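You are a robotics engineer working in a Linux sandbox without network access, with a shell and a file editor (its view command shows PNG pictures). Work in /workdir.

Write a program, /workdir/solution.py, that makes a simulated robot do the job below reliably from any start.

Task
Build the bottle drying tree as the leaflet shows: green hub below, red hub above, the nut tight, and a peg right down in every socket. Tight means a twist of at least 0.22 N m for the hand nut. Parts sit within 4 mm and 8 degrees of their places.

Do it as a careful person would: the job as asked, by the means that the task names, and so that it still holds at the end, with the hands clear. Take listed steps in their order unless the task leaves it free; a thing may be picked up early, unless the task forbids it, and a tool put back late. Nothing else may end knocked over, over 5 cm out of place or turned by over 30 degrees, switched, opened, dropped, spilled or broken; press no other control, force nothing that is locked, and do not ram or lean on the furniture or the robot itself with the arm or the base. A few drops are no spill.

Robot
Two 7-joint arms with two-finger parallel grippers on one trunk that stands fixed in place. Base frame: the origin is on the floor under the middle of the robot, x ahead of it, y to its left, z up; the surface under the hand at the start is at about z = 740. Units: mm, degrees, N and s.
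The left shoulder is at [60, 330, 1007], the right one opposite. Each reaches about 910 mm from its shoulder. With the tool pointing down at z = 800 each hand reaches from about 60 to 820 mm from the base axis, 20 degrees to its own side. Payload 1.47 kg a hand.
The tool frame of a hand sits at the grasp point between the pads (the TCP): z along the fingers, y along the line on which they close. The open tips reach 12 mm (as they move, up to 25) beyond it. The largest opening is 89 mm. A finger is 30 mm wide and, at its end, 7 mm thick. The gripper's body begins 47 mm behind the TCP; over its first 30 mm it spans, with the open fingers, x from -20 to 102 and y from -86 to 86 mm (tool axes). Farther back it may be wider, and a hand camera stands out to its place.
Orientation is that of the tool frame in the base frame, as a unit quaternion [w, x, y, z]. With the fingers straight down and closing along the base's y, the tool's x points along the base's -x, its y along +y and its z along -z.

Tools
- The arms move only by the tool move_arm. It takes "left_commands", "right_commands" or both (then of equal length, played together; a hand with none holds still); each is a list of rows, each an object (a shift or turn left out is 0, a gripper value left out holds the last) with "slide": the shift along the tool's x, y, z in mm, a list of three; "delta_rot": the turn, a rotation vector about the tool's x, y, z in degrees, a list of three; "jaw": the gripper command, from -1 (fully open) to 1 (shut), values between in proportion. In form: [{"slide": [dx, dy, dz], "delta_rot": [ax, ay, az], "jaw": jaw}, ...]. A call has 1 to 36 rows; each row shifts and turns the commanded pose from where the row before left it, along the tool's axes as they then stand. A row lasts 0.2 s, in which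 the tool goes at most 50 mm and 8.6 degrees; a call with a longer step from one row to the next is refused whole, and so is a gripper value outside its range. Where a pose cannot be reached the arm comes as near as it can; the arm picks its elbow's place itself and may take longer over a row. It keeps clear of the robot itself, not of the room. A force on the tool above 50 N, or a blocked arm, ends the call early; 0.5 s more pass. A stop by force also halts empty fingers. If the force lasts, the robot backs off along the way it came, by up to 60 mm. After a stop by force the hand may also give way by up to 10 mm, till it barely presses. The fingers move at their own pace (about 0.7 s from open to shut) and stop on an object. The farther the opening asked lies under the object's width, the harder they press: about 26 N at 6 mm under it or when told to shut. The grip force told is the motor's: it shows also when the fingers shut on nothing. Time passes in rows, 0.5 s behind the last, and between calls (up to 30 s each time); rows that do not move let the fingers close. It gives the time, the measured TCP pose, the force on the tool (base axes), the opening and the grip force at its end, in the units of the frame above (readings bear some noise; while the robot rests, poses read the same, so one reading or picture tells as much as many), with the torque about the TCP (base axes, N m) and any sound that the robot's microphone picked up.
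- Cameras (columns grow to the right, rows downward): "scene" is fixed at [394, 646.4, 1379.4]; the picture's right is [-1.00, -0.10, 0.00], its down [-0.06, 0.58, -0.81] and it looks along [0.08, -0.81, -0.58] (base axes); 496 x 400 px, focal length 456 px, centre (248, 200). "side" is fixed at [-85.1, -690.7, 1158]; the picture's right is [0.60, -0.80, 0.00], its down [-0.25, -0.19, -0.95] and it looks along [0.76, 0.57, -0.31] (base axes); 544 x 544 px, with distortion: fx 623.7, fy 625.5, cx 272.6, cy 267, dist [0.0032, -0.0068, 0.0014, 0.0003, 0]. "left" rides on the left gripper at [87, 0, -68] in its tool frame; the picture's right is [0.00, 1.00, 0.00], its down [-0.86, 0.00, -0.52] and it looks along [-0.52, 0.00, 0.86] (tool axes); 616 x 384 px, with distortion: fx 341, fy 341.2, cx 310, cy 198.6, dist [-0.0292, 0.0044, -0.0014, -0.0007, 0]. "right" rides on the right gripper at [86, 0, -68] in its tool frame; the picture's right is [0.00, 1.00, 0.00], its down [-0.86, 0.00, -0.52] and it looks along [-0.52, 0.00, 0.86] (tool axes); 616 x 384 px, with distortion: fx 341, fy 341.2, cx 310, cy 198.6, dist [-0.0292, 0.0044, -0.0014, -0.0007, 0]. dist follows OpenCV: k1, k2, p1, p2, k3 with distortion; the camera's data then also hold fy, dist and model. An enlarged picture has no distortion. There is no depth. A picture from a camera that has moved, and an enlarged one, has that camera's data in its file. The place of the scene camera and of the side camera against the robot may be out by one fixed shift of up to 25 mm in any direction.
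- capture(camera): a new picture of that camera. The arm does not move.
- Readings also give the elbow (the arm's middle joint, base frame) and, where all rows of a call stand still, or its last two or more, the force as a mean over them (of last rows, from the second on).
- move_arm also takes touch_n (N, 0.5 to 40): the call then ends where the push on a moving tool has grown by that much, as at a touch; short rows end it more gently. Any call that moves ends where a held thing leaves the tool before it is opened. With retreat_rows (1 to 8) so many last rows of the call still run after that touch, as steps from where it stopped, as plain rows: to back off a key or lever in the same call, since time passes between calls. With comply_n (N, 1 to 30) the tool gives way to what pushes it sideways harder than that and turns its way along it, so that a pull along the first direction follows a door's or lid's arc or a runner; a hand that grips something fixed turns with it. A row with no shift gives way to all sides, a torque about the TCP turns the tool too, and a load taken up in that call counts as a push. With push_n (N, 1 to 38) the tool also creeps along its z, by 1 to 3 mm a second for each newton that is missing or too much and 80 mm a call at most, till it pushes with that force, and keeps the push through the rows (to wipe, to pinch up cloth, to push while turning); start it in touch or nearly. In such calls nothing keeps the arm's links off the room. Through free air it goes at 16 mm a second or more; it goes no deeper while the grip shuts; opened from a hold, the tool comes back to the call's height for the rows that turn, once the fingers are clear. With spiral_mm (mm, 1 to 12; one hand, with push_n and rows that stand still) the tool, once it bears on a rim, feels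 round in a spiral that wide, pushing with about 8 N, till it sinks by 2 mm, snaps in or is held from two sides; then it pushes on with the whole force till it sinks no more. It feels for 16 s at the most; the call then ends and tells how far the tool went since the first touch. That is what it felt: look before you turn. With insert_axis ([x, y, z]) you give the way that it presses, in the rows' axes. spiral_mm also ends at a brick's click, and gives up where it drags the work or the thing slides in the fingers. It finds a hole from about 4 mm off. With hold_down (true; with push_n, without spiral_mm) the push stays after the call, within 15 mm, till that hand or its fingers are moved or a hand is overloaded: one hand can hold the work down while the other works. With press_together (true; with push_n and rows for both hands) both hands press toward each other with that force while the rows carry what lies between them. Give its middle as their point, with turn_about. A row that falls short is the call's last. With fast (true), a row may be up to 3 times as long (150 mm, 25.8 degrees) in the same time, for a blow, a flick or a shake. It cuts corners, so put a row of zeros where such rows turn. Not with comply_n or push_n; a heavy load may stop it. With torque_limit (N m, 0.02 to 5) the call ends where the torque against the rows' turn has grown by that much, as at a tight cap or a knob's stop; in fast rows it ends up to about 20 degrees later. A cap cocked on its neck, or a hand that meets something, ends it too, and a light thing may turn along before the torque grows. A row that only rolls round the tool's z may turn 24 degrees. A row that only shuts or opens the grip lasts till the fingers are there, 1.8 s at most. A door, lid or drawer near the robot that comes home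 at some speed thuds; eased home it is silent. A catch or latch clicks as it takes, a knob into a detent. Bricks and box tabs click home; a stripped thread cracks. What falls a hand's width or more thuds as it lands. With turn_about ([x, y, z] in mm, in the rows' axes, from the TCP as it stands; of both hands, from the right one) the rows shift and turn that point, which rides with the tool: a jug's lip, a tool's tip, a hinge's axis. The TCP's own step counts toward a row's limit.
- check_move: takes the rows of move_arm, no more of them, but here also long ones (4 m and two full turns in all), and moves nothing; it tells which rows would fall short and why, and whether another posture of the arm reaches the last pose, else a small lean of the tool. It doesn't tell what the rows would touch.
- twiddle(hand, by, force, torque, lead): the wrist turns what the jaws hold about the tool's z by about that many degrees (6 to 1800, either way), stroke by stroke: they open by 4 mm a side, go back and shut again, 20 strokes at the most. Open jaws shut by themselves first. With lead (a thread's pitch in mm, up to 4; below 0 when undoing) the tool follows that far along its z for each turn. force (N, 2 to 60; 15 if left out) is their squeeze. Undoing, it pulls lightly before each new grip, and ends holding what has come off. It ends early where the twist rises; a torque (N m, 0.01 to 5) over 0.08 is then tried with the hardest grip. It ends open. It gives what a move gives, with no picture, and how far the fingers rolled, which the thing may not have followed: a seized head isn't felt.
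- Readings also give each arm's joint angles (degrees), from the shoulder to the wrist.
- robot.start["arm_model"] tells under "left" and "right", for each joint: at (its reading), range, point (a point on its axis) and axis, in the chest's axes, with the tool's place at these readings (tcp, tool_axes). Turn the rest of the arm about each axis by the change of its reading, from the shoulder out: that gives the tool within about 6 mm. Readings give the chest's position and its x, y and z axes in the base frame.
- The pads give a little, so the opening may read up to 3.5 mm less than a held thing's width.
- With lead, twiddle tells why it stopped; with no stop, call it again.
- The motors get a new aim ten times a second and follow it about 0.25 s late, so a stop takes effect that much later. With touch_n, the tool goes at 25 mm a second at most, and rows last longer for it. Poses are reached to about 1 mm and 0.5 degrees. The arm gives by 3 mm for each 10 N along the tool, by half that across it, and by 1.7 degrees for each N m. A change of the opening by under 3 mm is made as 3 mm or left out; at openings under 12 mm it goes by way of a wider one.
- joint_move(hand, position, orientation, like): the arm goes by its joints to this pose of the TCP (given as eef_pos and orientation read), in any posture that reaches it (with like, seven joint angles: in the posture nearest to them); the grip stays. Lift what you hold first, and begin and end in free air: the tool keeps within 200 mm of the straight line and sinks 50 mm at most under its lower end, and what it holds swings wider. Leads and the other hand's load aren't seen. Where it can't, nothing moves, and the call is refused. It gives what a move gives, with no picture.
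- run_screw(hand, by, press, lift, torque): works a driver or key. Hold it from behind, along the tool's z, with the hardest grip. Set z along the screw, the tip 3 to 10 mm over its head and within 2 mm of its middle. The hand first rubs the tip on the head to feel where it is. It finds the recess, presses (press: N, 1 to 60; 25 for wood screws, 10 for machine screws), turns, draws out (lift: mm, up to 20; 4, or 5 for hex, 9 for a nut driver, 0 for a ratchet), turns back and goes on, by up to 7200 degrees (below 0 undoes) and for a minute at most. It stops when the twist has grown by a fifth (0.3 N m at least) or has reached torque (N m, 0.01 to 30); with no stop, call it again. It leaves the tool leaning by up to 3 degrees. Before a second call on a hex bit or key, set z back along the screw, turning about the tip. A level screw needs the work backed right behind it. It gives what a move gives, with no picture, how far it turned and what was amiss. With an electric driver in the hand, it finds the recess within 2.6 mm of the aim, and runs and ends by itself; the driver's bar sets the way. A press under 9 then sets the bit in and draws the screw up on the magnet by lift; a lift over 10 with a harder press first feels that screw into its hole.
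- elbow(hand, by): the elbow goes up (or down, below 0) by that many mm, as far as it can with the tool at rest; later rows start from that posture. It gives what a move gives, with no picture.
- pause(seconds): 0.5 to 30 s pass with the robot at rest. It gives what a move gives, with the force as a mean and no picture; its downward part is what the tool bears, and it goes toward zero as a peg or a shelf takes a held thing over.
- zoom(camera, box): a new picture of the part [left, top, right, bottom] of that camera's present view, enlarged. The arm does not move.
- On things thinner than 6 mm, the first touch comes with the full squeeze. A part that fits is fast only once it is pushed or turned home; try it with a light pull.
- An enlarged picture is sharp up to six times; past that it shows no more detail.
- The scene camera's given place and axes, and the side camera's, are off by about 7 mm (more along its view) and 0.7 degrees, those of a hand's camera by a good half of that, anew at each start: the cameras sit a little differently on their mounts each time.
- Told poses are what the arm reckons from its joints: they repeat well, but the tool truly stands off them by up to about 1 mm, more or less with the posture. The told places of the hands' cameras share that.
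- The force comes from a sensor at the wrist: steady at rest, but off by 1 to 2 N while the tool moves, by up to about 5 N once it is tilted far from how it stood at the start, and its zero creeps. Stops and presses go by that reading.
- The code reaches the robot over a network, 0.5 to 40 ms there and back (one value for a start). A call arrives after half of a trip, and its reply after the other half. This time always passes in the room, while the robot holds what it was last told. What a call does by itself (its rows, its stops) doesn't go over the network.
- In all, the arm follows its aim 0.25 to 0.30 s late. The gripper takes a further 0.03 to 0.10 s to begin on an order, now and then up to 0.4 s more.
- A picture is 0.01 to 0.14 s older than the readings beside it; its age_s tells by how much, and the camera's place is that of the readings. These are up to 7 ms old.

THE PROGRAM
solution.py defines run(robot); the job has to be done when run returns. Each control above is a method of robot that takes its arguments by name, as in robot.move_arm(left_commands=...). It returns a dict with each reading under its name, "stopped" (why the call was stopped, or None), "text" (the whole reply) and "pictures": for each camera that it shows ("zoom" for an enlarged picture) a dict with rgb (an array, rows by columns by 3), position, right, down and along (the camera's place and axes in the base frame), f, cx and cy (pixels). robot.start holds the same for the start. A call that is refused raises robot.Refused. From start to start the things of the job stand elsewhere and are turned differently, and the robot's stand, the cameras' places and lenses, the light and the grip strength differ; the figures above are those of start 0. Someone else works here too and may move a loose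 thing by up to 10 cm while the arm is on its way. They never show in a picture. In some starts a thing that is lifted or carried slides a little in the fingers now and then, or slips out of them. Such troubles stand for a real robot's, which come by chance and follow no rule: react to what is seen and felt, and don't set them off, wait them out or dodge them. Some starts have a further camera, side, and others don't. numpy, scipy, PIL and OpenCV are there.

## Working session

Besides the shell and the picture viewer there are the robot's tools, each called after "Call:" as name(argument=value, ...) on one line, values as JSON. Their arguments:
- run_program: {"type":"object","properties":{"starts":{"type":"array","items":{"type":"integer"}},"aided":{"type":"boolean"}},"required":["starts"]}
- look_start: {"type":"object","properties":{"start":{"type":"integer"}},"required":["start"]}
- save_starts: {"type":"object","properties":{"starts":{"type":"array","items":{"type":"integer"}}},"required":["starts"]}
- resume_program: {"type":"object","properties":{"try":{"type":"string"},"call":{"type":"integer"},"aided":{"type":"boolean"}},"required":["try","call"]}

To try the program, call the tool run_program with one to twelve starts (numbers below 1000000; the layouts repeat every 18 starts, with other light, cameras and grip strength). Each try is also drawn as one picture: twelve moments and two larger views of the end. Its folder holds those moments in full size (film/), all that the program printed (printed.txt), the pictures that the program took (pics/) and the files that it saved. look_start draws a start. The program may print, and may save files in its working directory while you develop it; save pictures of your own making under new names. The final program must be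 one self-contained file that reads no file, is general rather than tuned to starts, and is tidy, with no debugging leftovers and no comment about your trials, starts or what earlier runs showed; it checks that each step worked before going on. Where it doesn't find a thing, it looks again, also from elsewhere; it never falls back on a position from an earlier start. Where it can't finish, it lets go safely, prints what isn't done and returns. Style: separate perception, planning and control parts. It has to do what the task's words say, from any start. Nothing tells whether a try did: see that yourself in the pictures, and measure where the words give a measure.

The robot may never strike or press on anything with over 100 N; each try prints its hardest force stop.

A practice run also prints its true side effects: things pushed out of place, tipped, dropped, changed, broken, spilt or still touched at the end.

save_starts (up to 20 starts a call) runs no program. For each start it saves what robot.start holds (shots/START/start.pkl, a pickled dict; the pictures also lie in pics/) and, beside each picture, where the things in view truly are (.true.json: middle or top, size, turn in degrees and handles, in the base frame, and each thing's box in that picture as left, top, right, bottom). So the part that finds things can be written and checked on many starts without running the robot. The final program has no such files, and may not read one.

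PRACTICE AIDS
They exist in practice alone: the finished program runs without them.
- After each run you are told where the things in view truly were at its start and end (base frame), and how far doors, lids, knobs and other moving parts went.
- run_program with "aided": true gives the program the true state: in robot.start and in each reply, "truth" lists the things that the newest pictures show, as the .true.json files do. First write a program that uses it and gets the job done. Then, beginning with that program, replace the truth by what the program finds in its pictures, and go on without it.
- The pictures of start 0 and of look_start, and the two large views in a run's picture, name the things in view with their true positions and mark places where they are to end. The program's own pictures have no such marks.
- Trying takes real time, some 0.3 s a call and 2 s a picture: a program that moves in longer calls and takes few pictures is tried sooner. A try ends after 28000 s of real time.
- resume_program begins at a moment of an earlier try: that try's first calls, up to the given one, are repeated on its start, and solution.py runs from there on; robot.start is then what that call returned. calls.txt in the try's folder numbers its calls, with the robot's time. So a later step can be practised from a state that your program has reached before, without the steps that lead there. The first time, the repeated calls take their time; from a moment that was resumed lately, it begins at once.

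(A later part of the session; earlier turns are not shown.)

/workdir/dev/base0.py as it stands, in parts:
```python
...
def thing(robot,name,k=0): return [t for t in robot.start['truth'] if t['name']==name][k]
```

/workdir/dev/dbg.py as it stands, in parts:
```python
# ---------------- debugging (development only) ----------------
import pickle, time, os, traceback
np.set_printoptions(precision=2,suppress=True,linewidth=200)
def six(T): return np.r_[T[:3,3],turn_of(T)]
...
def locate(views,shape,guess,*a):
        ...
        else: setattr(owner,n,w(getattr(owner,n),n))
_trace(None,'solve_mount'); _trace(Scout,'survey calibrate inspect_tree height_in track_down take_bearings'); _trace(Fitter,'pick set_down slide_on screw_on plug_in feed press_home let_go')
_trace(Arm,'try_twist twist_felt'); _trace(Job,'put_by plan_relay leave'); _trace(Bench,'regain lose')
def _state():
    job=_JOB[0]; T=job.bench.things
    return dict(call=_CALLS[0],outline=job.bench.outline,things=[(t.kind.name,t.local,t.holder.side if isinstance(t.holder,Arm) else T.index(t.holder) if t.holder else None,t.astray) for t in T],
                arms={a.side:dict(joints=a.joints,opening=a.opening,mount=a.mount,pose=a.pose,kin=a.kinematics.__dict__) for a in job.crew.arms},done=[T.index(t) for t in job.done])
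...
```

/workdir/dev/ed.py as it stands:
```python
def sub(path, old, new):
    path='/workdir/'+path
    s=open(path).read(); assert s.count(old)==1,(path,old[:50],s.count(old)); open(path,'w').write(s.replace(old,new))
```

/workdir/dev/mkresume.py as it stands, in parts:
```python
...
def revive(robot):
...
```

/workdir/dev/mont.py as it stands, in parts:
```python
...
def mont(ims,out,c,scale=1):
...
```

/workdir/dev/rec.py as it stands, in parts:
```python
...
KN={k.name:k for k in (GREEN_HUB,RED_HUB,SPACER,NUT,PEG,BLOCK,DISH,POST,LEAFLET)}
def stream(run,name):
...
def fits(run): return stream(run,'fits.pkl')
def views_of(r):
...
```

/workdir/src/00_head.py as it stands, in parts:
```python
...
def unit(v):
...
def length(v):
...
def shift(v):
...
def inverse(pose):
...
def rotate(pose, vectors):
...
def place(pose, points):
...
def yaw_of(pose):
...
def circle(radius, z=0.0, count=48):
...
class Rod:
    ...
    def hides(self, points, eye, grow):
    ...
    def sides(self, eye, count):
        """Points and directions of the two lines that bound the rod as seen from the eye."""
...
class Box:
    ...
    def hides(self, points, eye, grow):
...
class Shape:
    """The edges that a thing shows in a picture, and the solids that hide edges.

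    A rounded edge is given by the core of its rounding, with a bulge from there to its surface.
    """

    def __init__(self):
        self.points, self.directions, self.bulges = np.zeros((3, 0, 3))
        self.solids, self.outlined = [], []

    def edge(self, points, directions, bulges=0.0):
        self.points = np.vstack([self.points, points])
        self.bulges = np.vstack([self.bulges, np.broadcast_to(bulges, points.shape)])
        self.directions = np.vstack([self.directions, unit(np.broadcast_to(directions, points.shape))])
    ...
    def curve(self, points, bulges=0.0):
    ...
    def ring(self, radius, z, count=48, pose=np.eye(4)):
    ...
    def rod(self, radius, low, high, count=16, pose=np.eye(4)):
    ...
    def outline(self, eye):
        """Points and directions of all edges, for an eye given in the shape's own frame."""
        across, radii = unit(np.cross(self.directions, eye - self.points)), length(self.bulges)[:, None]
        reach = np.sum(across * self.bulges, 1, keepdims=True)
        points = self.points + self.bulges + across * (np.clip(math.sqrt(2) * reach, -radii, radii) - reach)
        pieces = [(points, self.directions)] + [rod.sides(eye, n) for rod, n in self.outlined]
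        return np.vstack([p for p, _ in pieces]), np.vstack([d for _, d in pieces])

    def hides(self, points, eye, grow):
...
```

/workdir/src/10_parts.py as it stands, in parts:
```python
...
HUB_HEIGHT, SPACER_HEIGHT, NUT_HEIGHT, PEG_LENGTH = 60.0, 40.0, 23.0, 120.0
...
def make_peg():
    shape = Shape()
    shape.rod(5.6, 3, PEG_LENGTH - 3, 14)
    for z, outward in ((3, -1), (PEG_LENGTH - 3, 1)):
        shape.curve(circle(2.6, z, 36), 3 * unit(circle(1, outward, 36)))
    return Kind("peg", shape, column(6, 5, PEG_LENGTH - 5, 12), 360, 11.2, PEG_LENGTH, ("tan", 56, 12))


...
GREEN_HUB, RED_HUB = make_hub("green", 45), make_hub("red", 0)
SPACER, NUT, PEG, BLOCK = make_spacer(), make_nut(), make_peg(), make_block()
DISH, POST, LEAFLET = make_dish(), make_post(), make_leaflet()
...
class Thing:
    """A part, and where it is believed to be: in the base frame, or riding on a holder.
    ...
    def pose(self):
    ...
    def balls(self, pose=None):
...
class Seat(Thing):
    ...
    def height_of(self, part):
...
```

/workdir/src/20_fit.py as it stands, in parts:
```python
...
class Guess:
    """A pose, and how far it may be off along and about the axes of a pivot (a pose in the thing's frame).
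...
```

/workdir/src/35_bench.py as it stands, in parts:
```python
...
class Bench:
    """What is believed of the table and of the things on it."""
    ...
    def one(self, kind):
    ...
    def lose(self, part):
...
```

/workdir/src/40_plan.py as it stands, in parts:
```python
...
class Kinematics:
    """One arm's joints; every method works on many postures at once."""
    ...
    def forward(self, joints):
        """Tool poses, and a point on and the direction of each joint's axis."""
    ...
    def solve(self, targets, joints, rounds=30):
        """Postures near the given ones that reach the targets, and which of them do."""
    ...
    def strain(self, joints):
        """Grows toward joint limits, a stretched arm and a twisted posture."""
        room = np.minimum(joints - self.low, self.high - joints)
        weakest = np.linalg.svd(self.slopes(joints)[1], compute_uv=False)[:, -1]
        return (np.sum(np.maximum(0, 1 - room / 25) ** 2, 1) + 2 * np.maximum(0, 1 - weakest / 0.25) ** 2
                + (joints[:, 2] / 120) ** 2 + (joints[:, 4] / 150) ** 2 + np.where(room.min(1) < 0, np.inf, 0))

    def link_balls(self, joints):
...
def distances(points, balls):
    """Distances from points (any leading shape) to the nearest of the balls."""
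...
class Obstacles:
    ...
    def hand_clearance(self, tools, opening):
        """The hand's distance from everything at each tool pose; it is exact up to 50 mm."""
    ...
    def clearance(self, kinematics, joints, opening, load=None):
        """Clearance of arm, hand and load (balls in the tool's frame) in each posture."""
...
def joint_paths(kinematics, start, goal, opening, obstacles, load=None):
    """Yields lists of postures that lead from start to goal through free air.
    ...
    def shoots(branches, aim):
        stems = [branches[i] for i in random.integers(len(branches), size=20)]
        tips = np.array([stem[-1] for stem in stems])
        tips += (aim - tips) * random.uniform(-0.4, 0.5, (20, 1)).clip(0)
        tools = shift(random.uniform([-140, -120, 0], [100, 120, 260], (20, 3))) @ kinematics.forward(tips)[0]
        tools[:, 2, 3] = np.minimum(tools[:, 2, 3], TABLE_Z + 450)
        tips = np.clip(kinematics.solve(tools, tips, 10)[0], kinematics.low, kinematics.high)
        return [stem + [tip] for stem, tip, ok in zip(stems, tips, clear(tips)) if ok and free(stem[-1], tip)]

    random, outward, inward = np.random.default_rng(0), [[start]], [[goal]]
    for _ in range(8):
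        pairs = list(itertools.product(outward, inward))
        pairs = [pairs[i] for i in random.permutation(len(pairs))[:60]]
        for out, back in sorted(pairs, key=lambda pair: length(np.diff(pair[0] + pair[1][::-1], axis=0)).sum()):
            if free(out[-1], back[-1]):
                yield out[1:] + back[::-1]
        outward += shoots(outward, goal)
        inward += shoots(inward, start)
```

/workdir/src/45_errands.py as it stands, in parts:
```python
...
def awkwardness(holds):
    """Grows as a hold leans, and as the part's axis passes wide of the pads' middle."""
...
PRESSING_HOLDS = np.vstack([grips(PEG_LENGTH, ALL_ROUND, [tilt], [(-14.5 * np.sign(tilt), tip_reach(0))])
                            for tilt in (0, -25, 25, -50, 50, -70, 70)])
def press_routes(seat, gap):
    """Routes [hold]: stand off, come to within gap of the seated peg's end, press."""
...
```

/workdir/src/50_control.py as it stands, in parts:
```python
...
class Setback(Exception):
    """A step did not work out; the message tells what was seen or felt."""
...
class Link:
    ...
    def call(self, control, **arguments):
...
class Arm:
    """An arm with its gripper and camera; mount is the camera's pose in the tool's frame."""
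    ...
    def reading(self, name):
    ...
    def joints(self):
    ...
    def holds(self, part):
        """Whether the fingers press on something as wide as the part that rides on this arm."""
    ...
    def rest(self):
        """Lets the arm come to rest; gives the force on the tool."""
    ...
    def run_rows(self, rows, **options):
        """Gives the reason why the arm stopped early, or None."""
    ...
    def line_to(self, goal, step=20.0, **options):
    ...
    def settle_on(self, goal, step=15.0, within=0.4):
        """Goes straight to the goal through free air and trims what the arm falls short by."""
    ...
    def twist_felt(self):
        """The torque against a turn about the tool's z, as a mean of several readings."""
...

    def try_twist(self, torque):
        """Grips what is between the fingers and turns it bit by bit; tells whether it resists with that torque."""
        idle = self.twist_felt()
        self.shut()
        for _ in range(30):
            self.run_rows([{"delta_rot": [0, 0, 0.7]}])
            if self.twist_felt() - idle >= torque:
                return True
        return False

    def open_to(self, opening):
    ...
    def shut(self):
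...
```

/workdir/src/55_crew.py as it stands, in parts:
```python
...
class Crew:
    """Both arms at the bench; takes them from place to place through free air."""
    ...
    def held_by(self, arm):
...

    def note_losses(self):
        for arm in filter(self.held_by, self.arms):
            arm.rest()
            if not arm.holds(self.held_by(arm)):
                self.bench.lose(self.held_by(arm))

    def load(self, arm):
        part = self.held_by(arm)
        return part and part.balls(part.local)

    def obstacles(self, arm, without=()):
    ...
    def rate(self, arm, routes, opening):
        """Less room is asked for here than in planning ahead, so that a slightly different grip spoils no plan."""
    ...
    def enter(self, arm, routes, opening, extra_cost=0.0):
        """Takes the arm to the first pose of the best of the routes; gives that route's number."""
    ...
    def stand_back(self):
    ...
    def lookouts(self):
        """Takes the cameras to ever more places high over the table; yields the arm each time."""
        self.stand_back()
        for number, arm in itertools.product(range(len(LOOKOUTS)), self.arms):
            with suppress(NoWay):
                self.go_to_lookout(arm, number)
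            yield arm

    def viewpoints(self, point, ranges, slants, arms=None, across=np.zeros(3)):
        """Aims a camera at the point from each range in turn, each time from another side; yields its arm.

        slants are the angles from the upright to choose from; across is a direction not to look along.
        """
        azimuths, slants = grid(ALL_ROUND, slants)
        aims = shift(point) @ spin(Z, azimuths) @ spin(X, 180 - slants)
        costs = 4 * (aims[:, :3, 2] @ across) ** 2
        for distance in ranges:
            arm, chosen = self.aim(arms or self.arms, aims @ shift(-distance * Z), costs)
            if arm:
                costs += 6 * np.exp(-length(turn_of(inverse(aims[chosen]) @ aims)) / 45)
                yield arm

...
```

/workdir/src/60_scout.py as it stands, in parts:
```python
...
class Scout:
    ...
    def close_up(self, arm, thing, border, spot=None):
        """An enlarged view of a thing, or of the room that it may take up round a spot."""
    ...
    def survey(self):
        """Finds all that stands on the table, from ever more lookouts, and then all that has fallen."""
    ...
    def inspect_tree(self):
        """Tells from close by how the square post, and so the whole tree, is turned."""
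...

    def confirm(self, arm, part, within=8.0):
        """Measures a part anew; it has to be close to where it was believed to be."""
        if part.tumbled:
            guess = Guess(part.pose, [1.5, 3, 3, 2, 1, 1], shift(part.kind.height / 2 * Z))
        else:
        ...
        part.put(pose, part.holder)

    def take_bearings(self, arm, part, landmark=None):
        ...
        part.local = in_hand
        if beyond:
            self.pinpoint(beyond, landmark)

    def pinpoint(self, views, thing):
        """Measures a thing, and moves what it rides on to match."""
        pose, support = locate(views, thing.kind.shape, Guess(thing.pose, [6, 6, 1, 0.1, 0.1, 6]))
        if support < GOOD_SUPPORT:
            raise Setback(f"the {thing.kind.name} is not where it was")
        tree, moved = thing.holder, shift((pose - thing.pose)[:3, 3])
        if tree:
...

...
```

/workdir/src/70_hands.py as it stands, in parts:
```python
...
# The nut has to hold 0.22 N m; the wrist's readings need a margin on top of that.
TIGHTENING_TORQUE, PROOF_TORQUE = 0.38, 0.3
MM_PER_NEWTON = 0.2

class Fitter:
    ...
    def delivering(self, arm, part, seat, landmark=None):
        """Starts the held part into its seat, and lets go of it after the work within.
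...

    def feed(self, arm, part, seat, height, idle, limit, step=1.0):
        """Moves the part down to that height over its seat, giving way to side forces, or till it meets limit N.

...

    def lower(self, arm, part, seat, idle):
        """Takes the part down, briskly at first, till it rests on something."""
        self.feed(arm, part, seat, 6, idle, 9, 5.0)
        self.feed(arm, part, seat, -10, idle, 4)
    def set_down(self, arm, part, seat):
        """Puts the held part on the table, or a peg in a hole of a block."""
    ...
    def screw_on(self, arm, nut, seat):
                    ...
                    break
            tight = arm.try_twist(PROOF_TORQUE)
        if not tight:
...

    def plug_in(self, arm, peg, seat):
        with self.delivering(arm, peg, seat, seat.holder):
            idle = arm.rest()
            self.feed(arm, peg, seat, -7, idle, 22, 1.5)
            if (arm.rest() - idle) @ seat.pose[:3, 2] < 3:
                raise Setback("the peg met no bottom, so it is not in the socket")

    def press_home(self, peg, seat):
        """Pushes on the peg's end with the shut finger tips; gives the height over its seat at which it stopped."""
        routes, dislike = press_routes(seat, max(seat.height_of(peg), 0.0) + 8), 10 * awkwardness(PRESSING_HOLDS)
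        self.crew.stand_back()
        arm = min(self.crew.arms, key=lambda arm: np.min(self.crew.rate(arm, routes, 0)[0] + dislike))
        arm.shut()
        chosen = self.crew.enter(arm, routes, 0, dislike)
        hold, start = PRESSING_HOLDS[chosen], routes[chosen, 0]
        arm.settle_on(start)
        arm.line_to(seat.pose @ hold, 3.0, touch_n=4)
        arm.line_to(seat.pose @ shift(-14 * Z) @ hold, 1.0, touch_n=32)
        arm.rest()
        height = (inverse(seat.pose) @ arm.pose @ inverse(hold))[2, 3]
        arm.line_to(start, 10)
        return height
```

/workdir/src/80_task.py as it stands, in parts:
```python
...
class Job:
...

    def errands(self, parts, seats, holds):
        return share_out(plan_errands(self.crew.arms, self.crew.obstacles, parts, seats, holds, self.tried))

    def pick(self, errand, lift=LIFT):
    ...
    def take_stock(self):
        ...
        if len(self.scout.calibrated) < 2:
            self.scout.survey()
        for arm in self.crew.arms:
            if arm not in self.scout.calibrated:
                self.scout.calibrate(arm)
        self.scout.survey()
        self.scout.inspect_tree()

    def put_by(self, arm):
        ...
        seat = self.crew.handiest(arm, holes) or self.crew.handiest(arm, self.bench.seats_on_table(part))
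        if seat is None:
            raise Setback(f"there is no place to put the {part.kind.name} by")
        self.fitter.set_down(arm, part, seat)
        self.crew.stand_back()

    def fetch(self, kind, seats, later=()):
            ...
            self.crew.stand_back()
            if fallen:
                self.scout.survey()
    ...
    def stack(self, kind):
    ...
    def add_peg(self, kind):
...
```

```bash
cd /workdir; head -38 runs/018_start43/printed.txt | tr -s ' ' | cut -c1-200
```

```text
{'name': 'drip dish', 'centre': [381.0, 20.0, 844.0], 'size': [210.0, 210.0, 207.0], 'yaw': 86.0, 'tilt': 0, 'foot_top_z': [740.0, 947.0]}
hold [ 0. 0. 144.05 155.88 90. 0. ]
press [ 0.79 -0.48 7.11] F [-0.23 0.16 0.72] [('dryi', [390.0, 84.0, 939.0], {'tilt': 41}), ('hand', [381.0, 20.0, 945.0], {'tilt': 0})]
press [ 0.85 -0.34 7.08] F [-0.4 -0.31 3.14] 
press [ 1.27 -0.86 7.01] F [-0.28 -0.04 5.39] [('dryi', [390.0, 84.0, 939.0], {'tilt': 41}), ('hand', [381.0, 20.0, 945.0], {'tilt': 0})]
press [ 1.23 -1.56 6.98] F [0.01 0.63 6.82] 
press [ 1.2 -1.92 6.91] F [-0.11 1.41 8.89] [('dryi', [390.0, 84.0, 939.0], {'tilt': 41}), ('hand', [381.0, 20.0, 945.0], {'tilt': 0})]
press [ 1.08 -2.49 6.86] F [ 0.47 2.36 11.85] 
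press [ 1.22 -2.48 6.85] F [-0.26 3.13 13.32] [('dryi', [390.0, 84.0, 939.0], {'tilt': 41}), ('hand', [381.0, 20.0, 945.0], {'tilt': 0})]
press [ 0.83 -2.79 6.79] F [ 0.17 4.04 16.22] 
press [ 0.9 -3.8 6.48] F [ 0.25 5.01 18.64] [('dryi', [390.0, 83.0, 939.0], {'tilt': 41}), ('hand', [382.0, 20.0, 945.0], {'tilt': 0})]
press [ 0.95 -3.98 6.29] F [ 0.86 5.01 19.25] 
press [ 0.85 -4.35 6.15] F [ 0.74 4.34 20.59] [('dryi', [390.0, 83.0, 938.0], {'tilt': 41}), ('hand', [382.0, 20.0, 945.0], {'tilt': 0})]
press [ 0.6 -4.74 5.96] F [ 0.58 6.25 23.35] 
press [ 0.61 -5.11 5.75] F [ 0.35 5.8 24.88] [('dryi', [391.0, 83.0, 938.0], {'tilt': 41}), ('hand', [382.0, 20.0, 945.0], {'tilt': 0})]
press [ 0.82 -5.31 5.54] F [-0.31 6.53 26.41] 
press [ 0.49 -5.44 5.13] F [ 0.43 6.56 27.4 ] [('dryi', [391.0, 82.0, 938.0], {'tilt': 41}), ('hand', [382.0, 19.0, 945.0], {'tilt': 0})]
press [ 0.49 -5.92 4.79] F [ 0.21 7.04 28.8 ] 
[('dryi', [388.0, 81.0, 935.0], {'tilt': 42}), ('hand', [382.0, 20.0, 945.0], {'tilt': 0})]
tool in seat [ 2.54 -0.01 129.22 -0.9 -165.43 0.14]
push [-0.16 -0.19 20.1 -0.03 0.28] F [0.27 0.72 2.17] 
push [-0.03 -0.1 19.93 -0.16 0.38] F [0.02 0.4 5.32] 
push [ 0.06 0.28 18.61 -0.08 0.45] F [0.6 0.53 6.9 ] 
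push [ 0.03 0.08 16.82 -0.08 0.45] F [0.26 0.54 6.73] 
push [-0.13 0.07 14.4 -0.08 0.45] F [0.67 0.95 7.24] 
push [-0.12 -0. 13.83 -0.08 0.45] F [0.69 0.57 7.19] 
push [-0.04 -0.32 13.03 -0.24 0.32] F [1.03 0.49 7.38] 
push [-0.34 -0.17 11.2 -0.22 0.47] F [0.68 0.32 7.29] 
push [-0.19 -0.25 10.89 -0.24 0.32] F [0.94 0.6 7.5 ] 
push [-0.43 -0.26 9.77 -0.22 0.47] F [0.79 0.51 7.38] [('dryi', [376.0, -46.0, 941.0], {'tilt': 41}), ('hand', [382.0, 20.0, 945.0], {'tilt': 0})]
push [-0.01 -0.09 8.39 -0.22 0.47] F [0.67 0.52 7.64] 
push [-0.07 0.01 6.53 -0.08 0.45] F [0.68 0.89 7.48] 
push [-0.09 0.3 5.42 -0.1 0.55] F [-0.63 0.05 7.65] 
push [ 0.07 -0.36 4.59 -0.24 0.32] F [0.47 0.21 7.61] [('dryi', [377.0, -43.0, 937.0], {'tilt': 42}), ('hand', [382.0, 20.0, 945.0], {'tilt': 0})]
push [ 0.1 0.08 2.78 -0.08 0.45] F [-0.15 1.04 7.42] 
push [-0.26 -0.26 2.29 -0.1 0.3 ] F [0.82 0.64 7.51] 
push [ 0.07 -0.31 0.56 -0.16 0.38] F [0.07 1. 7.74] 
push [-0.21 -0.29 0.31 -0.32 0.58] F [0.07 0.04 9.04] [('dryi', [377.0, -40.0, 934.0], {'tilt': 41}), ('hand', [382.0, 20.0, 945.0], {'tilt': 0})]
```

```bash
cd /workdir/dev; export OMP_NUM_THREADS=1; python3 - <<'EOF'
from ed import sub
sub('src/00_head.py','''        self.solids, self.outlined = [], []
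''','''        self.solids, self.outlined, self.shoulders = [], [], []
''')
sub('src/00_head.py','''    A rounded edge is given by the core of its rounding, with a bulge from there to its surface.
''','''    A rounded edge is given by the core of its rounding, with a bulge from there to its surface.
    A shoulder is a circle round the z axis that shows only where it stands against the background.
''')
sub('src/00_head.py','''        return np.vstack([p for p, _ in pieces]), np.vstack([d for _, d in pieces])
''','''        for points in self.shoulders:
            points = points[~self.hides(points, 2 * points - eye, -0.05)]
            pieces.append((points, unit(np.cross(Z, points))))
        return np.vstack([p for p, _ in pieces]), np.vstack([d for _, d in pieces])
''')
sub('src/10_parts.py','''    shape.rod(5.6, 3, PEG_LENGTH - 3, 14)
    for z, outward in ((3, -1), (PEG_LENGTH - 3, 1)):
        shape.curve(circle(2.6, z, 36), 3 * unit(circle(1, outward, 36)))
''','''    for radius, inset, count in ((5.55, 2.8, 20), (4.75, 1.4, 0), (3.95, 0, 0)):
        shape.rod(radius, inset, PEG_LENGTH - inset, count)
    for end in (0, PEG_LENGTH):
        shape.ring(3.95, end, 24)
        shape.shoulders.append(circle(5.55, abs(end - 2.8), 36))
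''')
EOF
cat > t8.py <<'EOF'
from rec import *
name=sys.argv[1]; out={}
for run in sys.argv[2:]:
    for r in fits(run):
        if r['name']!=name or r['how']!='fit': continue
        g=Guess(r['guess'],r['span'],r['pivot']); p,s=locate(views_of(r),KN[name].shape,g)
        out.setdefault(tuple(r['span']),[]).append((run,r['n'],r['sup'],s,*six(inverse(r['guess']@r['pivot'])@p@r['pivot'])))
for k,v in out.items():
    a=np.array([x[2:] for x in v]); print(np.array(k),len(v),'old',np.percentile(a[:,0],[0,10,50]),'new',np.percentile(a[:,1],[0,10,50]),'\n   median d',np.median(a[:,2:],0),'sd',a[:,2:].std(0))
    print('   low:',[(x[0][-2:],x[1],round(float(x[3]),2)) for x in v if x[3]<0.72])
EOF
python3 t8.py peg 017_start39 017_start40 017_start44 & python3 t8.py peg 017_start43 017_start45 > /tmp/o2; wait; cat /tmp/o2
```

```text
[2.  2.  0.5 4.  4.  0.1] 78 old [0.48 0.62 0.73] new [0.84 0.9  0.96] 
   median d [-0.09  0.03  0.01 -0.01  0.01 -0.  ] sd [0.2  0.41 0.01 0.2  0.29 0.  ]
   low: []
[1.5  2.   2.   1.5  1.5  0.02] 24 old [0.73 0.75 0.85] new [0.82 0.91 0.95] 
   median d [-0.04  0.02  0.06  0.03  0.03 -0.  ] sd [0.37 0.21 0.26 0.28 0.15 0.  ]
   low: []
[ 1.5 12.  12.  20.   1.5  0.1] 24 old [0.74 0.77 0.86] new [0.82 0.91 0.95] 
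   median d [-0.04  0.08  0.16  0.    0.03  0.  ] sd [0.37 0.56 0.41 0.39 0.15 0.  ]
   low: []
[ 1.5  1.5 25.   3.   3.   0.1] 35 old [0.   0.28 0.87] new [0.   0.33 0.92] 
   median d [ 0.   -0.08  0.81  0.06 -0.05  0.  ] sd [0.18 0.21 1.02 0.59 0.67 0.  ]
   low: [('39', 63, 0.0), ('39', 71, 0.0), ('44', 68, 0.0), ('44', 82, 0.0)]
[2.  2.  0.5 4.  4.  0.1] 27 old [0.48 0.59 0.75] new [0.75 0.9  0.96] 
   median d [-0.08  0.06 -0.    0.01 -0.09 -0.  ] sd [0.09 0.45 0.02 0.2  0.34 0.  ]
   low: []
[ 1.5  1.5 25.   3.   3.   0.1] 30 old [-0.    0.    0.56] new [-0.    0.    0.74] 
   median d [0.   0.   0.56 0.04 0.   0.  ] sd [0.13 0.22 4.73 0.92 0.71 0.  ]
   low: [('43', 88, 0.5), ('45', 88, 0.7), ('45', 104, 0.0), ('45', 105, 0.0), ('45', 106, 0.26), ('45', 107, 0.0), ('45', 108, 0.24), ('45', 109, 0.11), ('45', 174, 0.0), ('45', 175, 0.0), ('45', 176, 0.25), ('45', 177, 0.0), ('45', 178, 0.2), ('45', 179, -0.0)]
[1.5  2.   2.   1.5  1.5  0.02] 9 old [0.75 0.76 0.85] new [0.87 0.91 0.96] 
   median d [ 0.06  0.15 -0.35  0.06 -0.   -0.  ] sd [0.37 0.34 0.31 0.27 0.09 0.  ]
   low: []
[ 1.5 12.  12.  20.   1.5  0.1] 9 old [0.82 0.82 0.89] new [0.93 0.94 0.97] 
   median d [ 0.02  0.96 -0.19  0.03  0.03 -0.  ] sd [0.37 0.55 0.66 0.45 0.08 0.  ]
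   low: []
```

```bash
cd /workdir; python3 - <<'EOF'
import sys,glob
sys.path.insert(0,'dev')
from mont import mont
from PIL import Image
F=[glob.glob(f'runs/017_start{s}/fit/{n:03d}_*')[0] for s,n in ((45,88),(45,104),(39,63),(44,68),(43,88),(45,73))]
mont([Image.open(f) for f in F],'/tmp/m.png',3,0.7)
EOF
```

```text
(no output)
```

View /tmp/m.png

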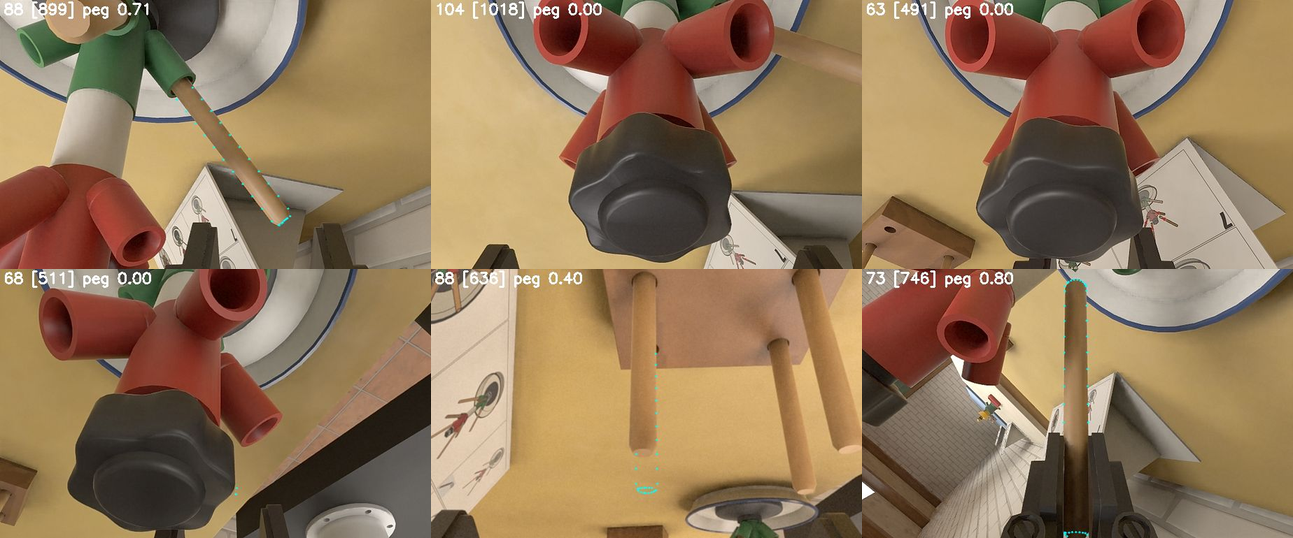

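```bash
cd /workdir/dev; export OMP_NUM_THREADS=1; cat > nw.py <<'EOF'
from rec import *
import types
def crew_of(st):
    bench=Bench(); crew=Crew.__new__(Crew); crew.bench=bench; crew.arms=[]
    class A: pass
    for side,a in st['arms'].items():
        k=Kinematics.__new__(Kinematics); k.__dict__.update(a['kin']); o=A(); o.__dict__.update(a,side=side,kinematics=k); crew.arms.append(o)
    arms={a.side:a for a in crew.arms}
    T=[Thing(KN[n],l) for n,l,h,a in st['things']]
    for t,(n,l,h,a) in zip(T,st['things']): t.holder=arms[h] if isinstance(h,str) else None if h is None else T[h]; t.astray=a
    bench.things,bench.outline=T,st['outline']; return crew,arms
if __name__=='__main__':
  for st in stream(sys.argv[1],'noway.pkl'):
    crew,arms=crew_of(st); arm=arms[st['arm']]; ob=crew.obstacles(arm); k=arm.kinematics
    costs,post=crew.rate(arm,st['routes'],st['opening']); print(st['call'],st['arm'],np.sort(costs)[:6],st['routes'][:,0,:3,3].mean(0))
    for i in np.argsort(costs)[:5]:
        if np.isfinite(costs[i]):
            t=time.time(); p=next(joint_paths(k,arm.joints,post[i],arm.opening,ob,crew.load(arm)),None)
            print('  ',post[i].round(),ob.clearance(k,post[i],arm.opening,crew.load(arm)),ob.clearance(k,post[i],arm.opening),ob.hand_clearance(k.forward(post[i])[0],arm.opening),p and len(p),'%.1f'%(time.time()-t))
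EOF
python3 nw.py 017_start43; python3 nw.py 017_start45
```

```text
933 right [0.02 0.03 0.04 0.06 1.91  inf] [299.73 112.49 902.08]
   [ 72.  24.  -1.  96. -21.  80. -71.] [14.99] [30.76] [50.] None 2.3
   [ 73.  20.  -2. 102. -24.  73. -50.] [14.99] [48.44] [50.] None 2.1
   [ 75.  17.  -3. 107. -28.  69. -28.] [14.99] [44.62] [50.] None 2.2
   [ 77.  16.  -3. 111. -33.  66.  -4.] [15.] [26.9] [50.] None 2.3
   [  53.   50.   38.   70.  -50.  117. -156.] [14.98] [17.15] [50.] None 2.4
1202 right [inf inf inf inf inf inf] [ 775.54 -732.31  920.66]
1205 left [inf inf inf inf inf inf] [ 775.54 -732.31  929.73]
1205 right [inf inf inf inf inf inf] [ 775.54 -732.31  920.66]
1205 left [inf inf inf inf inf inf] [ 775.54 -732.31  929.73]
1205 right [inf inf inf inf inf inf] [ 775.54 -732.31  920.66]
1205 left [inf inf inf inf inf inf] [ 775.54 -732.31  929.73]
1244 right [inf inf inf inf inf inf] [786.78  72.37 920.66]
```

```bash
cd /workdir/dev; export OMP_NUM_THREADS=1; cat > /tmp/d2.py <<'EOF'
import sys; sys.path.insert(0,'/workdir/dev')
from nw import *
st=stream('017_start43','noway.pkl')[0]
crew,arms=crew_of(st); arm=arms['right']; ob=crew.obstacles(arm); k=arm.kinematics
print(arm.joints, arm.pose[:3,3], [(t.kind.name,t.pose[:3,3].round(),t.pose[2,2].round(2)) for t in crew.bench.things if t.kind in (PEG,LEAFLET,BLOCK)])
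costs,post=crew.rate(arm,st['routes'],st['opening']); goal=post[costs.argmin()]
rng=np.random.default_rng(0)
for j in (arm.joints,goal):
    for n in range(5):
        d=rng.uniform([-140,-120,0],[100,120,260]); t=shift(d)@k.forward(j)[0]; q,ok=k.solve(t,j[None],10)
        print(d.round(),ok,ob.clearance(k,np.linspace(j,q[0],11),arm.opening,crew.load(arm)).round())
EOF
python3 /tmp/d2.py
```

```text
[ -6.3  -0.9   2.8 126.4 -13.4  63.1 130.7] [ 469.9 -398.   913.8] [('block', array([567., 234., 740.]), np.float64(1.0)), ('peg', array([394.,  34., 788.]), np.float64(0.74)), ('peg', array([602., 266., 745.]), np.float64(1.0)), ('peg', array([365.,   8., 788.]), np.float64(0.74)), ('peg', array([611., 217., 745.]), np.float64(1.0)), ('block', array([ 511., -423.,  740.]), np.float64(1.0)), ('peg', array([ 469., -400.,  806.]), np.float64(1.0)), ('peg', array([393.,   6., 788.]), np.float64(0.74)), ('peg', array([ 472., -450.,  745.]), np.float64(1.0)), ('peg', array([ 552., -446.,  745.]), np.float64(1.0)), ('leaflet', array([ 650., -340.,  742.]), np.float64(1.0))]
[ 13. -55.  11.] [ True] [32. 32. 27. 21. 16. 11.  6.  1. -3. -4. -1.]
[-136.   75.  237.] [ True] [32. 44. 50. 50. 50. 50. 50. 50. 50. 50. 50.]
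[  6.  55. 141.] [ True] [32. 42. 47. 50. 50. 50. 50. 50. 50. 50. 50.]
[84. 76.  1.] [ True] [32. 33. 33. 35. 36. 39. 43. 46. 50. 50. 50.]
[  66. -112.  190.] [ True] [32. 27. 22. 24. 36. 45. 50. 50. 50. 50. 50.]
[-98.  87. 141.] [ True] [ 15.  15.   2.  -7. -16. -30. -44. -58. -70. -82. -92.]
[-68. -19.   7.] [ True] [15. 19. 23. 27. 32. 30. 27. 22. 19. 15.  9.]
[-110.   41.  168.] [ True] [  15.   21.   13.   -1.  -16.  -32.  -49.  -65.  -78.  -94. -107.]
[  8. -28. 259.] [ True] [ 15.  18.   9.   6.   8.  -3. -12. -21. -25. -22. -11.]
[ 95.  45. 169.] [False] [ 15.   8. -11. -26. -36. -41. -42. -39. -33. -25. -15.]
```

```bash
cd /workdir/dev; export OMP_NUM_THREADS=1; python3 - <<'EOF'
from ed import sub
sub('src/40_plan.py','''        tips += (aim - tips) * random.uniform(-0.4, 0.5, (20, 1)).clip(0)
        tools = shift(random.uniform([-140, -120, 0], [100, 120, 260], (20, 3))) @ kinematics.forward(tips)[0]
''','''        sizes = random.choice([0.3, 1.0], (20, 1))
        tips += sizes * (aim - tips) * random.uniform(-0.4, 0.5, (20, 1)).clip(0)
        tools = shift(sizes * random.uniform([-160, -160, -20], [120, 160, 260], (20, 3))) @ kinematics.forward(tips)[0]
''')
sub('src/40_plan.py','''    for _ in range(8):
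        pairs''','''    for _ in range(14):
        pairs''')
sub('src/40_plan.py','''        """Grows toward joint limits, a stretched arm and a twisted posture."""
''','''        """Grows toward joint limits, a stretched arm, a twisted posture and a wrist on the other arm's side."""
''')
sub('src/40_plan.py','''        return (np.sum(np.maximum(0, 1 - room / 25) ** 2, 1) + 2 * np.maximum(0, 1 - weakest / 0.25) ** 2
''','''        across = np.minimum(0, self.forward(joints)[1][:, 4, 1] / self.shoulder[1])
        return (np.sum(np.maximum(0, 1 - room / 25) ** 2, 1) + 2 * np.maximum(0, 1 - weakest / 0.25) ** 2
''')
sub('src/40_plan.py','''                + (joints[:, 2] / 120) ** 2 + (joints[:, 4] / 150) ** 2 + np.where(room.min(1) < 0, np.inf, 0))
''','''                + (joints[:, 2] / 120) ** 2 + (joints[:, 4] / 150) ** 2 + 2 * across ** 2
                + np.where(room.min(1) < 0, np.inf, 0))
''')
sub('src/55_crew.py','''        costs = 4 * (aims[:, :3, 2] @ across) ** 2
''','''        sight_lines = place(aims, np.outer(np.arange(60, min(ranges), 15), -Z))
        in_the_way = np.maximum(0, 1 - distances(sight_lines, self.bench.balls()).min(1) / 25)
        costs = 4 * (aims[:, :3, 2] @ across) ** 2 + 4 * in_the_way
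''')
sub('src/60_scout.py','''    def confirm(self''','''    def inspect(self, thing):
        """Measures a thing on the tree from two sides."""
        stops = self.crew.viewpoints(thing.middle, 2 * [220], [30, 45, 60])
        self.pinpoint([self.close_up(arm, thing, 8.0) for arm in stops], thing)

    def confirm(self''')
sub('src/60_scout.py','''        if beyond:
            self.pinpoint(beyond, landmark)
''','''        self.pinpoint(beyond, landmark)
''')
sub('src/60_scout.py','''        """Measures a thing, and moves what it rides on to match."""
''','''        """Measures a thing, and moves what it rides on to match."""
        if not views:
            return
''')
sub('src/80_task.py','''        if seat is None:
            arm, peg, seat''','''        if seat is None:
            self.scout.inspect(self.bench.one(kind))
            arm, peg, seat''')
sub('src/80_task.py','''        self.scout.survey()
        self.scout.inspect_tree()
''','''        self.scout.survey()
''')
sub('src/80_task.py','''                self.crew.stand_back()
                self.done''','''                self.scout.inspect_tree()
                self.done''')
sub('src/80_task.py','''    def errands(self, parts, seats, holds):
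''','''    def errands(self, parts, seats, holds):
        self.crew.stand_back()
''')
sub('src/80_task.py','''        self.fitter.set_down(arm, part, seat)
        self.crew.stand_back()
''','''        self.fitter.set_down(arm, part, seat)
''')
sub('src/80_task.py','''            self.crew.stand_back()
            if fallen:''','''            if fallen:''')
sub('src/55_crew.py','''        part = self.held_by(arm)
        hold = inverse''','''        self.stand_back()
        part = self.held_by(arm)
        hold = inverse''')
# feed
s=open('/workdir/src/70_hands.py').read()
i,j=s.index("    def feed("),s.index("    def lower(")
s=s[:i]+'''    def feed(self, arm, part, seat, height, idle, limit, stride=8.0):
        """Moves the part down to that height over its seat, or till it meets limit N; gives the height reached.

        idle is the force on the tool when nothing pushes. Under load the arm bends aside, which jams the part;
        so after each stride the hand is steered back on a line, and that line gives way to side forces.
        """
        line = place(inverse(seat.pose), arm.pose[:3, 3])[:2]
        for _ in range(20):
            force, now = rotate(inverse(seat.pose), arm.rest() - idle), seat.height_of(part)
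            if now < height + 0.7 or force[2] > limit - 1.5 or self.crew.has_dropped(arm):
                break
            line += MM_PER_NEWTON * force[:2] * (length(force[:2]) > 1.2)
            way = np.r_[line - place(inverse(seat.pose), arm.pose[:3, 3])[:2], -min(now - height, stride)]
            stopped = arm.line_to(shift(rotate(seat.pose, way)) @ arm.pose, max(stride / 8, 1), touch_n=limit - force[2])
            if stopped and seat.height_of(part) > now - 1.0:
                break
        arm.rest()
        if self.crew.has_dropped(arm):
            raise Setback(f"the {part.kind.name} slipped out of the fingers")
        return seat.height_of(part)

'''+s[j:]
i=s.index("    def plug_in(")
s=s[:i]+'''    def plug_in(self, arm, peg, seat):
        with self.delivering(arm, peg, seat, seat.holder):
            idle = arm.rest()
            if self.feed(arm, peg, seat, -6, idle, 22, 3.0) < -5 and (arm.rest() - idle) @ seat.pose[:3, 2] < 3:
                raise Setback("the peg met no bottom, so it is not in the socket")

    def press_home(self, peg, seat):
        """Pushes on the peg's end with the shut finger tips; gives the height over its seat at which it stopped."""
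        routes, dislike = press_routes(seat, max(seat.height_of(peg), 0.0) + 8), 10 * awkwardness(PRESSING_HOLDS)
        self.crew.stand_back()
        arm = min(self.crew.arms, key=lambda arm: np.min(self.crew.rate(arm, routes, 0)[0] + dislike))
        arm.shut()
        chosen = self.crew.enter(arm, routes, 0, dislike)
        hold, start = PRESSING_HOLDS[chosen], routes[chosen, 0]
        arm.settle_on(start)
        idle = arm.rest()
        arm.line_to(seat.pose @ hold, 3.0, touch_n=4)
        height = self.feed(arm, Thing(PEG, inverse(hold), arm), seat, -4, idle, 32, 2.5)
        arm.line_to(shift(35 * seat.pose[:3, 2]) @ arm.pose, 5)
        return height


'''
s=s.replace("self.feed(arm, part, seat, 6, idle, 9, 5.0)","self.feed(arm, part, seat, 6, idle, 9, 40.0)")
s=s.replace('''TIGHTENING_TORQUE, PROOF_TORQUE = 0.38, 0.3
''','''TIGHTENING_TORQUE = 0.35
# The dish would turn along with the nut unless it is pressed on the table.
STEADYING_PUSH = 10.0
''').replace("arm.try_twist(PROOF_TORQUE)","arm.tighten(TIGHTENING_TORQUE, STEADYING_PUSH)").replace("PROOF_TORQUE","TIGHTENING_TORQUE")
open('/workdir/src/70_hands.py','w').write(s)
sub('src/55_crew.py','''    def note_losses(self):
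        for arm in filter(self.held_by, self.arms):
            arm.rest()
            if not arm.holds(self.held_by(arm)):
                self.bench.lose(self.held_by(arm))
''','''    def has_dropped(self, arm):
        return self.held_by(arm) and not arm.holds(self.held_by(arm))

    def note_losses(self):
        for arm in filter(self.held_by, self.arms):
            arm.rest()
            if self.has_dropped(arm):
                self.bench.lose(self.held_by(arm))
''')
sub('src/50_control.py','''    def try_twist(self, torque):
        """Grips what is between the fingers and turns it bit by bit; tells whether it resists with that torque."""
        idle = self.twist_felt()
        self.shut()
        for _ in range(30):
            self.run_rows([{"delta_rot": [0, 0, 0.7]}])
            if self.twist_felt() - idle >= torque:
                return True
        return False
''','''    def tighten(self, torque, push):
        """Grips, pushes and turns bit by bit; tells whether the thing has come to resist with that torque."""
        idle, felt = self.twist_felt(), [0.0, 0.0]
        self.shut()
        for _ in range(30):
            self.run_rows([{"delta_rot": [0, 0, 0.6]}], push_n=push, hold_down=True)
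            felt.append(self.twist_felt() - idle)
            if np.mean(felt[-3:]) >= torque:
                return True
        return False
''')
sub('dev/dbg.py',"try_twist","tighten")
sub('dev/dbg.py',"inspect_tree height_in","inspect_tree inspect height_in")
sub('dev/dbg.py',"def _state():",'''_rest=Arm.rest
def _r(self):
    F=_rest(self); f=sys._getframe(1); L=f.f_locals
    if f.f_code.co_name=='feed' and 'line' in L:
        with open('feed.txt','a') as o: print('[%d]'%_CALLS[0],L['part'].kind.name,'at',six(inverse(L['seat'].pose)@L['part'].pose)[:3].round(1),'F',rotate(inverse(L['seat'].pose),F-L['idle']).round(1),file=o)
    if f.f_code.co_name=='twist_felt':
        with open('feed.txt','a') as o: print('[%d]'%_CALLS[0],'twist',self.pose[:3,3].round(1),'%.1f'%yaw_of(self.pose),'F',F.round(1),'M',self.reading('moment'),self.opening,file=o)
    return F
Arm.rest=_r
def _state():''')
sub('dev/dbg.py',"import pickle, time, os, traceback","import pickle, time, os, sys")
EOF
python3 nw.py 017_start43; grep SETBACK ../runs/017_start52/log.txt; python3 mkresume.py 017_start52 $(grep -m1 SETBACK ../runs/017_start52/log.txt | tr -d '[' | cut -d']' -f1)
cat > e8.py <<'EOF'

def run(robot):
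    global TIGHTENING_TORQUE
    job=revive(robot); crew,bench=job.crew,job.bench; link=crew.arms[0].link
    def truth():
        print([(t['name'],t['centre'],t['yaw']) for t in link.call('capture',camera='scene')['truth'] if t['name'] in('hand nut','drip dish')])
    tw=Arm.tighten
    def tighten(self,torque,push):
        truth()
        print(tw(self,torque,push)); truth()
        for i in range(12):
            self.run_rows([{"delta_rot": [0, 0, 0.8]}], push_n=14, hold_down=True); t=self.twist_felt(); print('%.2f'%t,end=' ')
            if t>0.8: break
        truth()
        return True
    Arm.tighten=tighten
    job.scout.inspect_tree(); truth(); job.stack(NUT)
    for i in range(2):
        job.scout.inspect_tree(); job.done.append(job.add_peg(RED_HUB))
EOF
./build.sh dbg.py resume.py e8.py
```

```text
933 right [0.25 0.26 0.31 0.42 3.1   inf] [299.73 112.49 902.08]
   [ 77.  16.  -3. 111. -33.  66.  -4.] [15.] [26.9] [50.] None 3.6
   [ 75.  17.  -3. 107. -28.  69. -28.] [14.99] [44.62] [50.] 5 1.0
   [ 73.  20.  -2. 102. -24.  73. -50.] [14.99] [48.44] [50.] 3 0.3
   [ 72.  24.  -1.  96. -21.  80. -71.] [14.99] [30.76] [50.] 3 0.2
   [  53.   50.   38.   70.  -50.  117. -156.] [14.98] [17.15] [50.] None 3.8
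[501] SETBACK the nut still turns at less than 0.3 N m
[694] SETBACK the nut still turns at less than 0.3 N m
[885] SETBACK the nut still turns at less than 0.3 N m
[1077] SETBACK the nut still turns at less than 0.3 N m
2178 solution.py
```

Call:
resume_program(try="017_start52", call=501, aided=true)

```text
start 52: the program ran to its end; ended at 1282 s after 438 calls; force stops 0; side effects: none; picture: runs/019_start52/film.png
truly, at the start (base frame, mm): drip dish middle [600.0, -30.0, 844.0], turned -89.0 degrees; green hub middle [610.0, 170.0, 770.0], turned 124.0 degrees; red hub middle [460.0, -255.0, 770.0], turned -105.0 degrees; spacer middle [497.0, 218.0, 760.0], turned 79.0 degrees; drying peg middle [732.0, 242.0, 805.0], turned -117.0 degrees; drying peg middle [803.0, 206.0, 805.0], turned -117.0 degrees; drying peg middle [709.0, 198.0, 805.0], turned -117.0 degrees; drying peg middle [780.0, 161.0, 805.0], turned -117.0 degrees; drying peg middle [561.0, -388.0, 805.0], turned -63.0 degrees; drying peg middle [632.0, -351.0, 805.0], turned -63.0 degrees; drying peg middle [584.0, -433.0, 805.0], turned -63.0 degrees; drying peg middle [655.0, -396.0, 805.0], turned -63.0 degrees; hand nut middle [638.0, -220.0, 751.0], turned 62.0 degrees; peg block middle [608.0, -392.0, 755.0], turned -63.0 degrees
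truly, at the end (base frame, mm): drip dish middle [599.0, -30.0, 844.0], turned -103.0 degrees; green hub middle [600.0, -30.0, 804.0], turned 167.0 degrees; red hub middle [599.0, -30.0, 904.0], turned -15.0 degrees; spacer middle [599.0, -30.0, 854.0], turned 76.0 degrees; drying peg middle [732.0, 242.0, 805.0], turned -117.0 degrees; drying peg middle [803.0, 206.0, 805.0], turned -117.0 degrees; drying peg middle [614.0, 28.0, 934.0], turned -105.0 degrees; drying peg middle [780.0, 161.0, 805.0], turned -117.0 degrees; drying peg middle [561.0, -388.0, 805.0], turned -63.0 degrees; drying peg middle [632.0, -352.0, 805.0], turned -63.0 degrees; drying peg middle [656.0, -46.0, 934.0], turned -129.0 degrees; drying peg middle [655.0, -396.0, 805.0], turned -63.0 degrees; hand nut middle [599.0, -30.0, 945.0], turned 83.0 degrees; peg block middle [756.0, 202.0, 755.0], turned -117.0 degrees; leaflet middle [847.0, -247.0, 873.0], turned -93.0 degrees
[('drip dish', [599.0, -30.0, 844.0], -103.0), ('hand nut', [599.0, -30.0, 945.0], 87.0)]
[('drip dish', [599.0, -30.0, 844.0], -103.0), ('hand nut', [599.0, -30.0, 945.0], 88.0)]
False
[('drip dish', [599.0, -30.0, 844.0], -103.0), ('hand nut', [599.0, -30.0, 945.0], 91.0)]
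0.16 0.14 0.22 0.25 0.29 0.29 0.20 0.31 0.32 0.22 0.27 0.26 [('drip dish', [599.0, -30.0, 844.0], -103.0), ('hand nut', [599.0, -30.0, 945.0], 83.0)]
```

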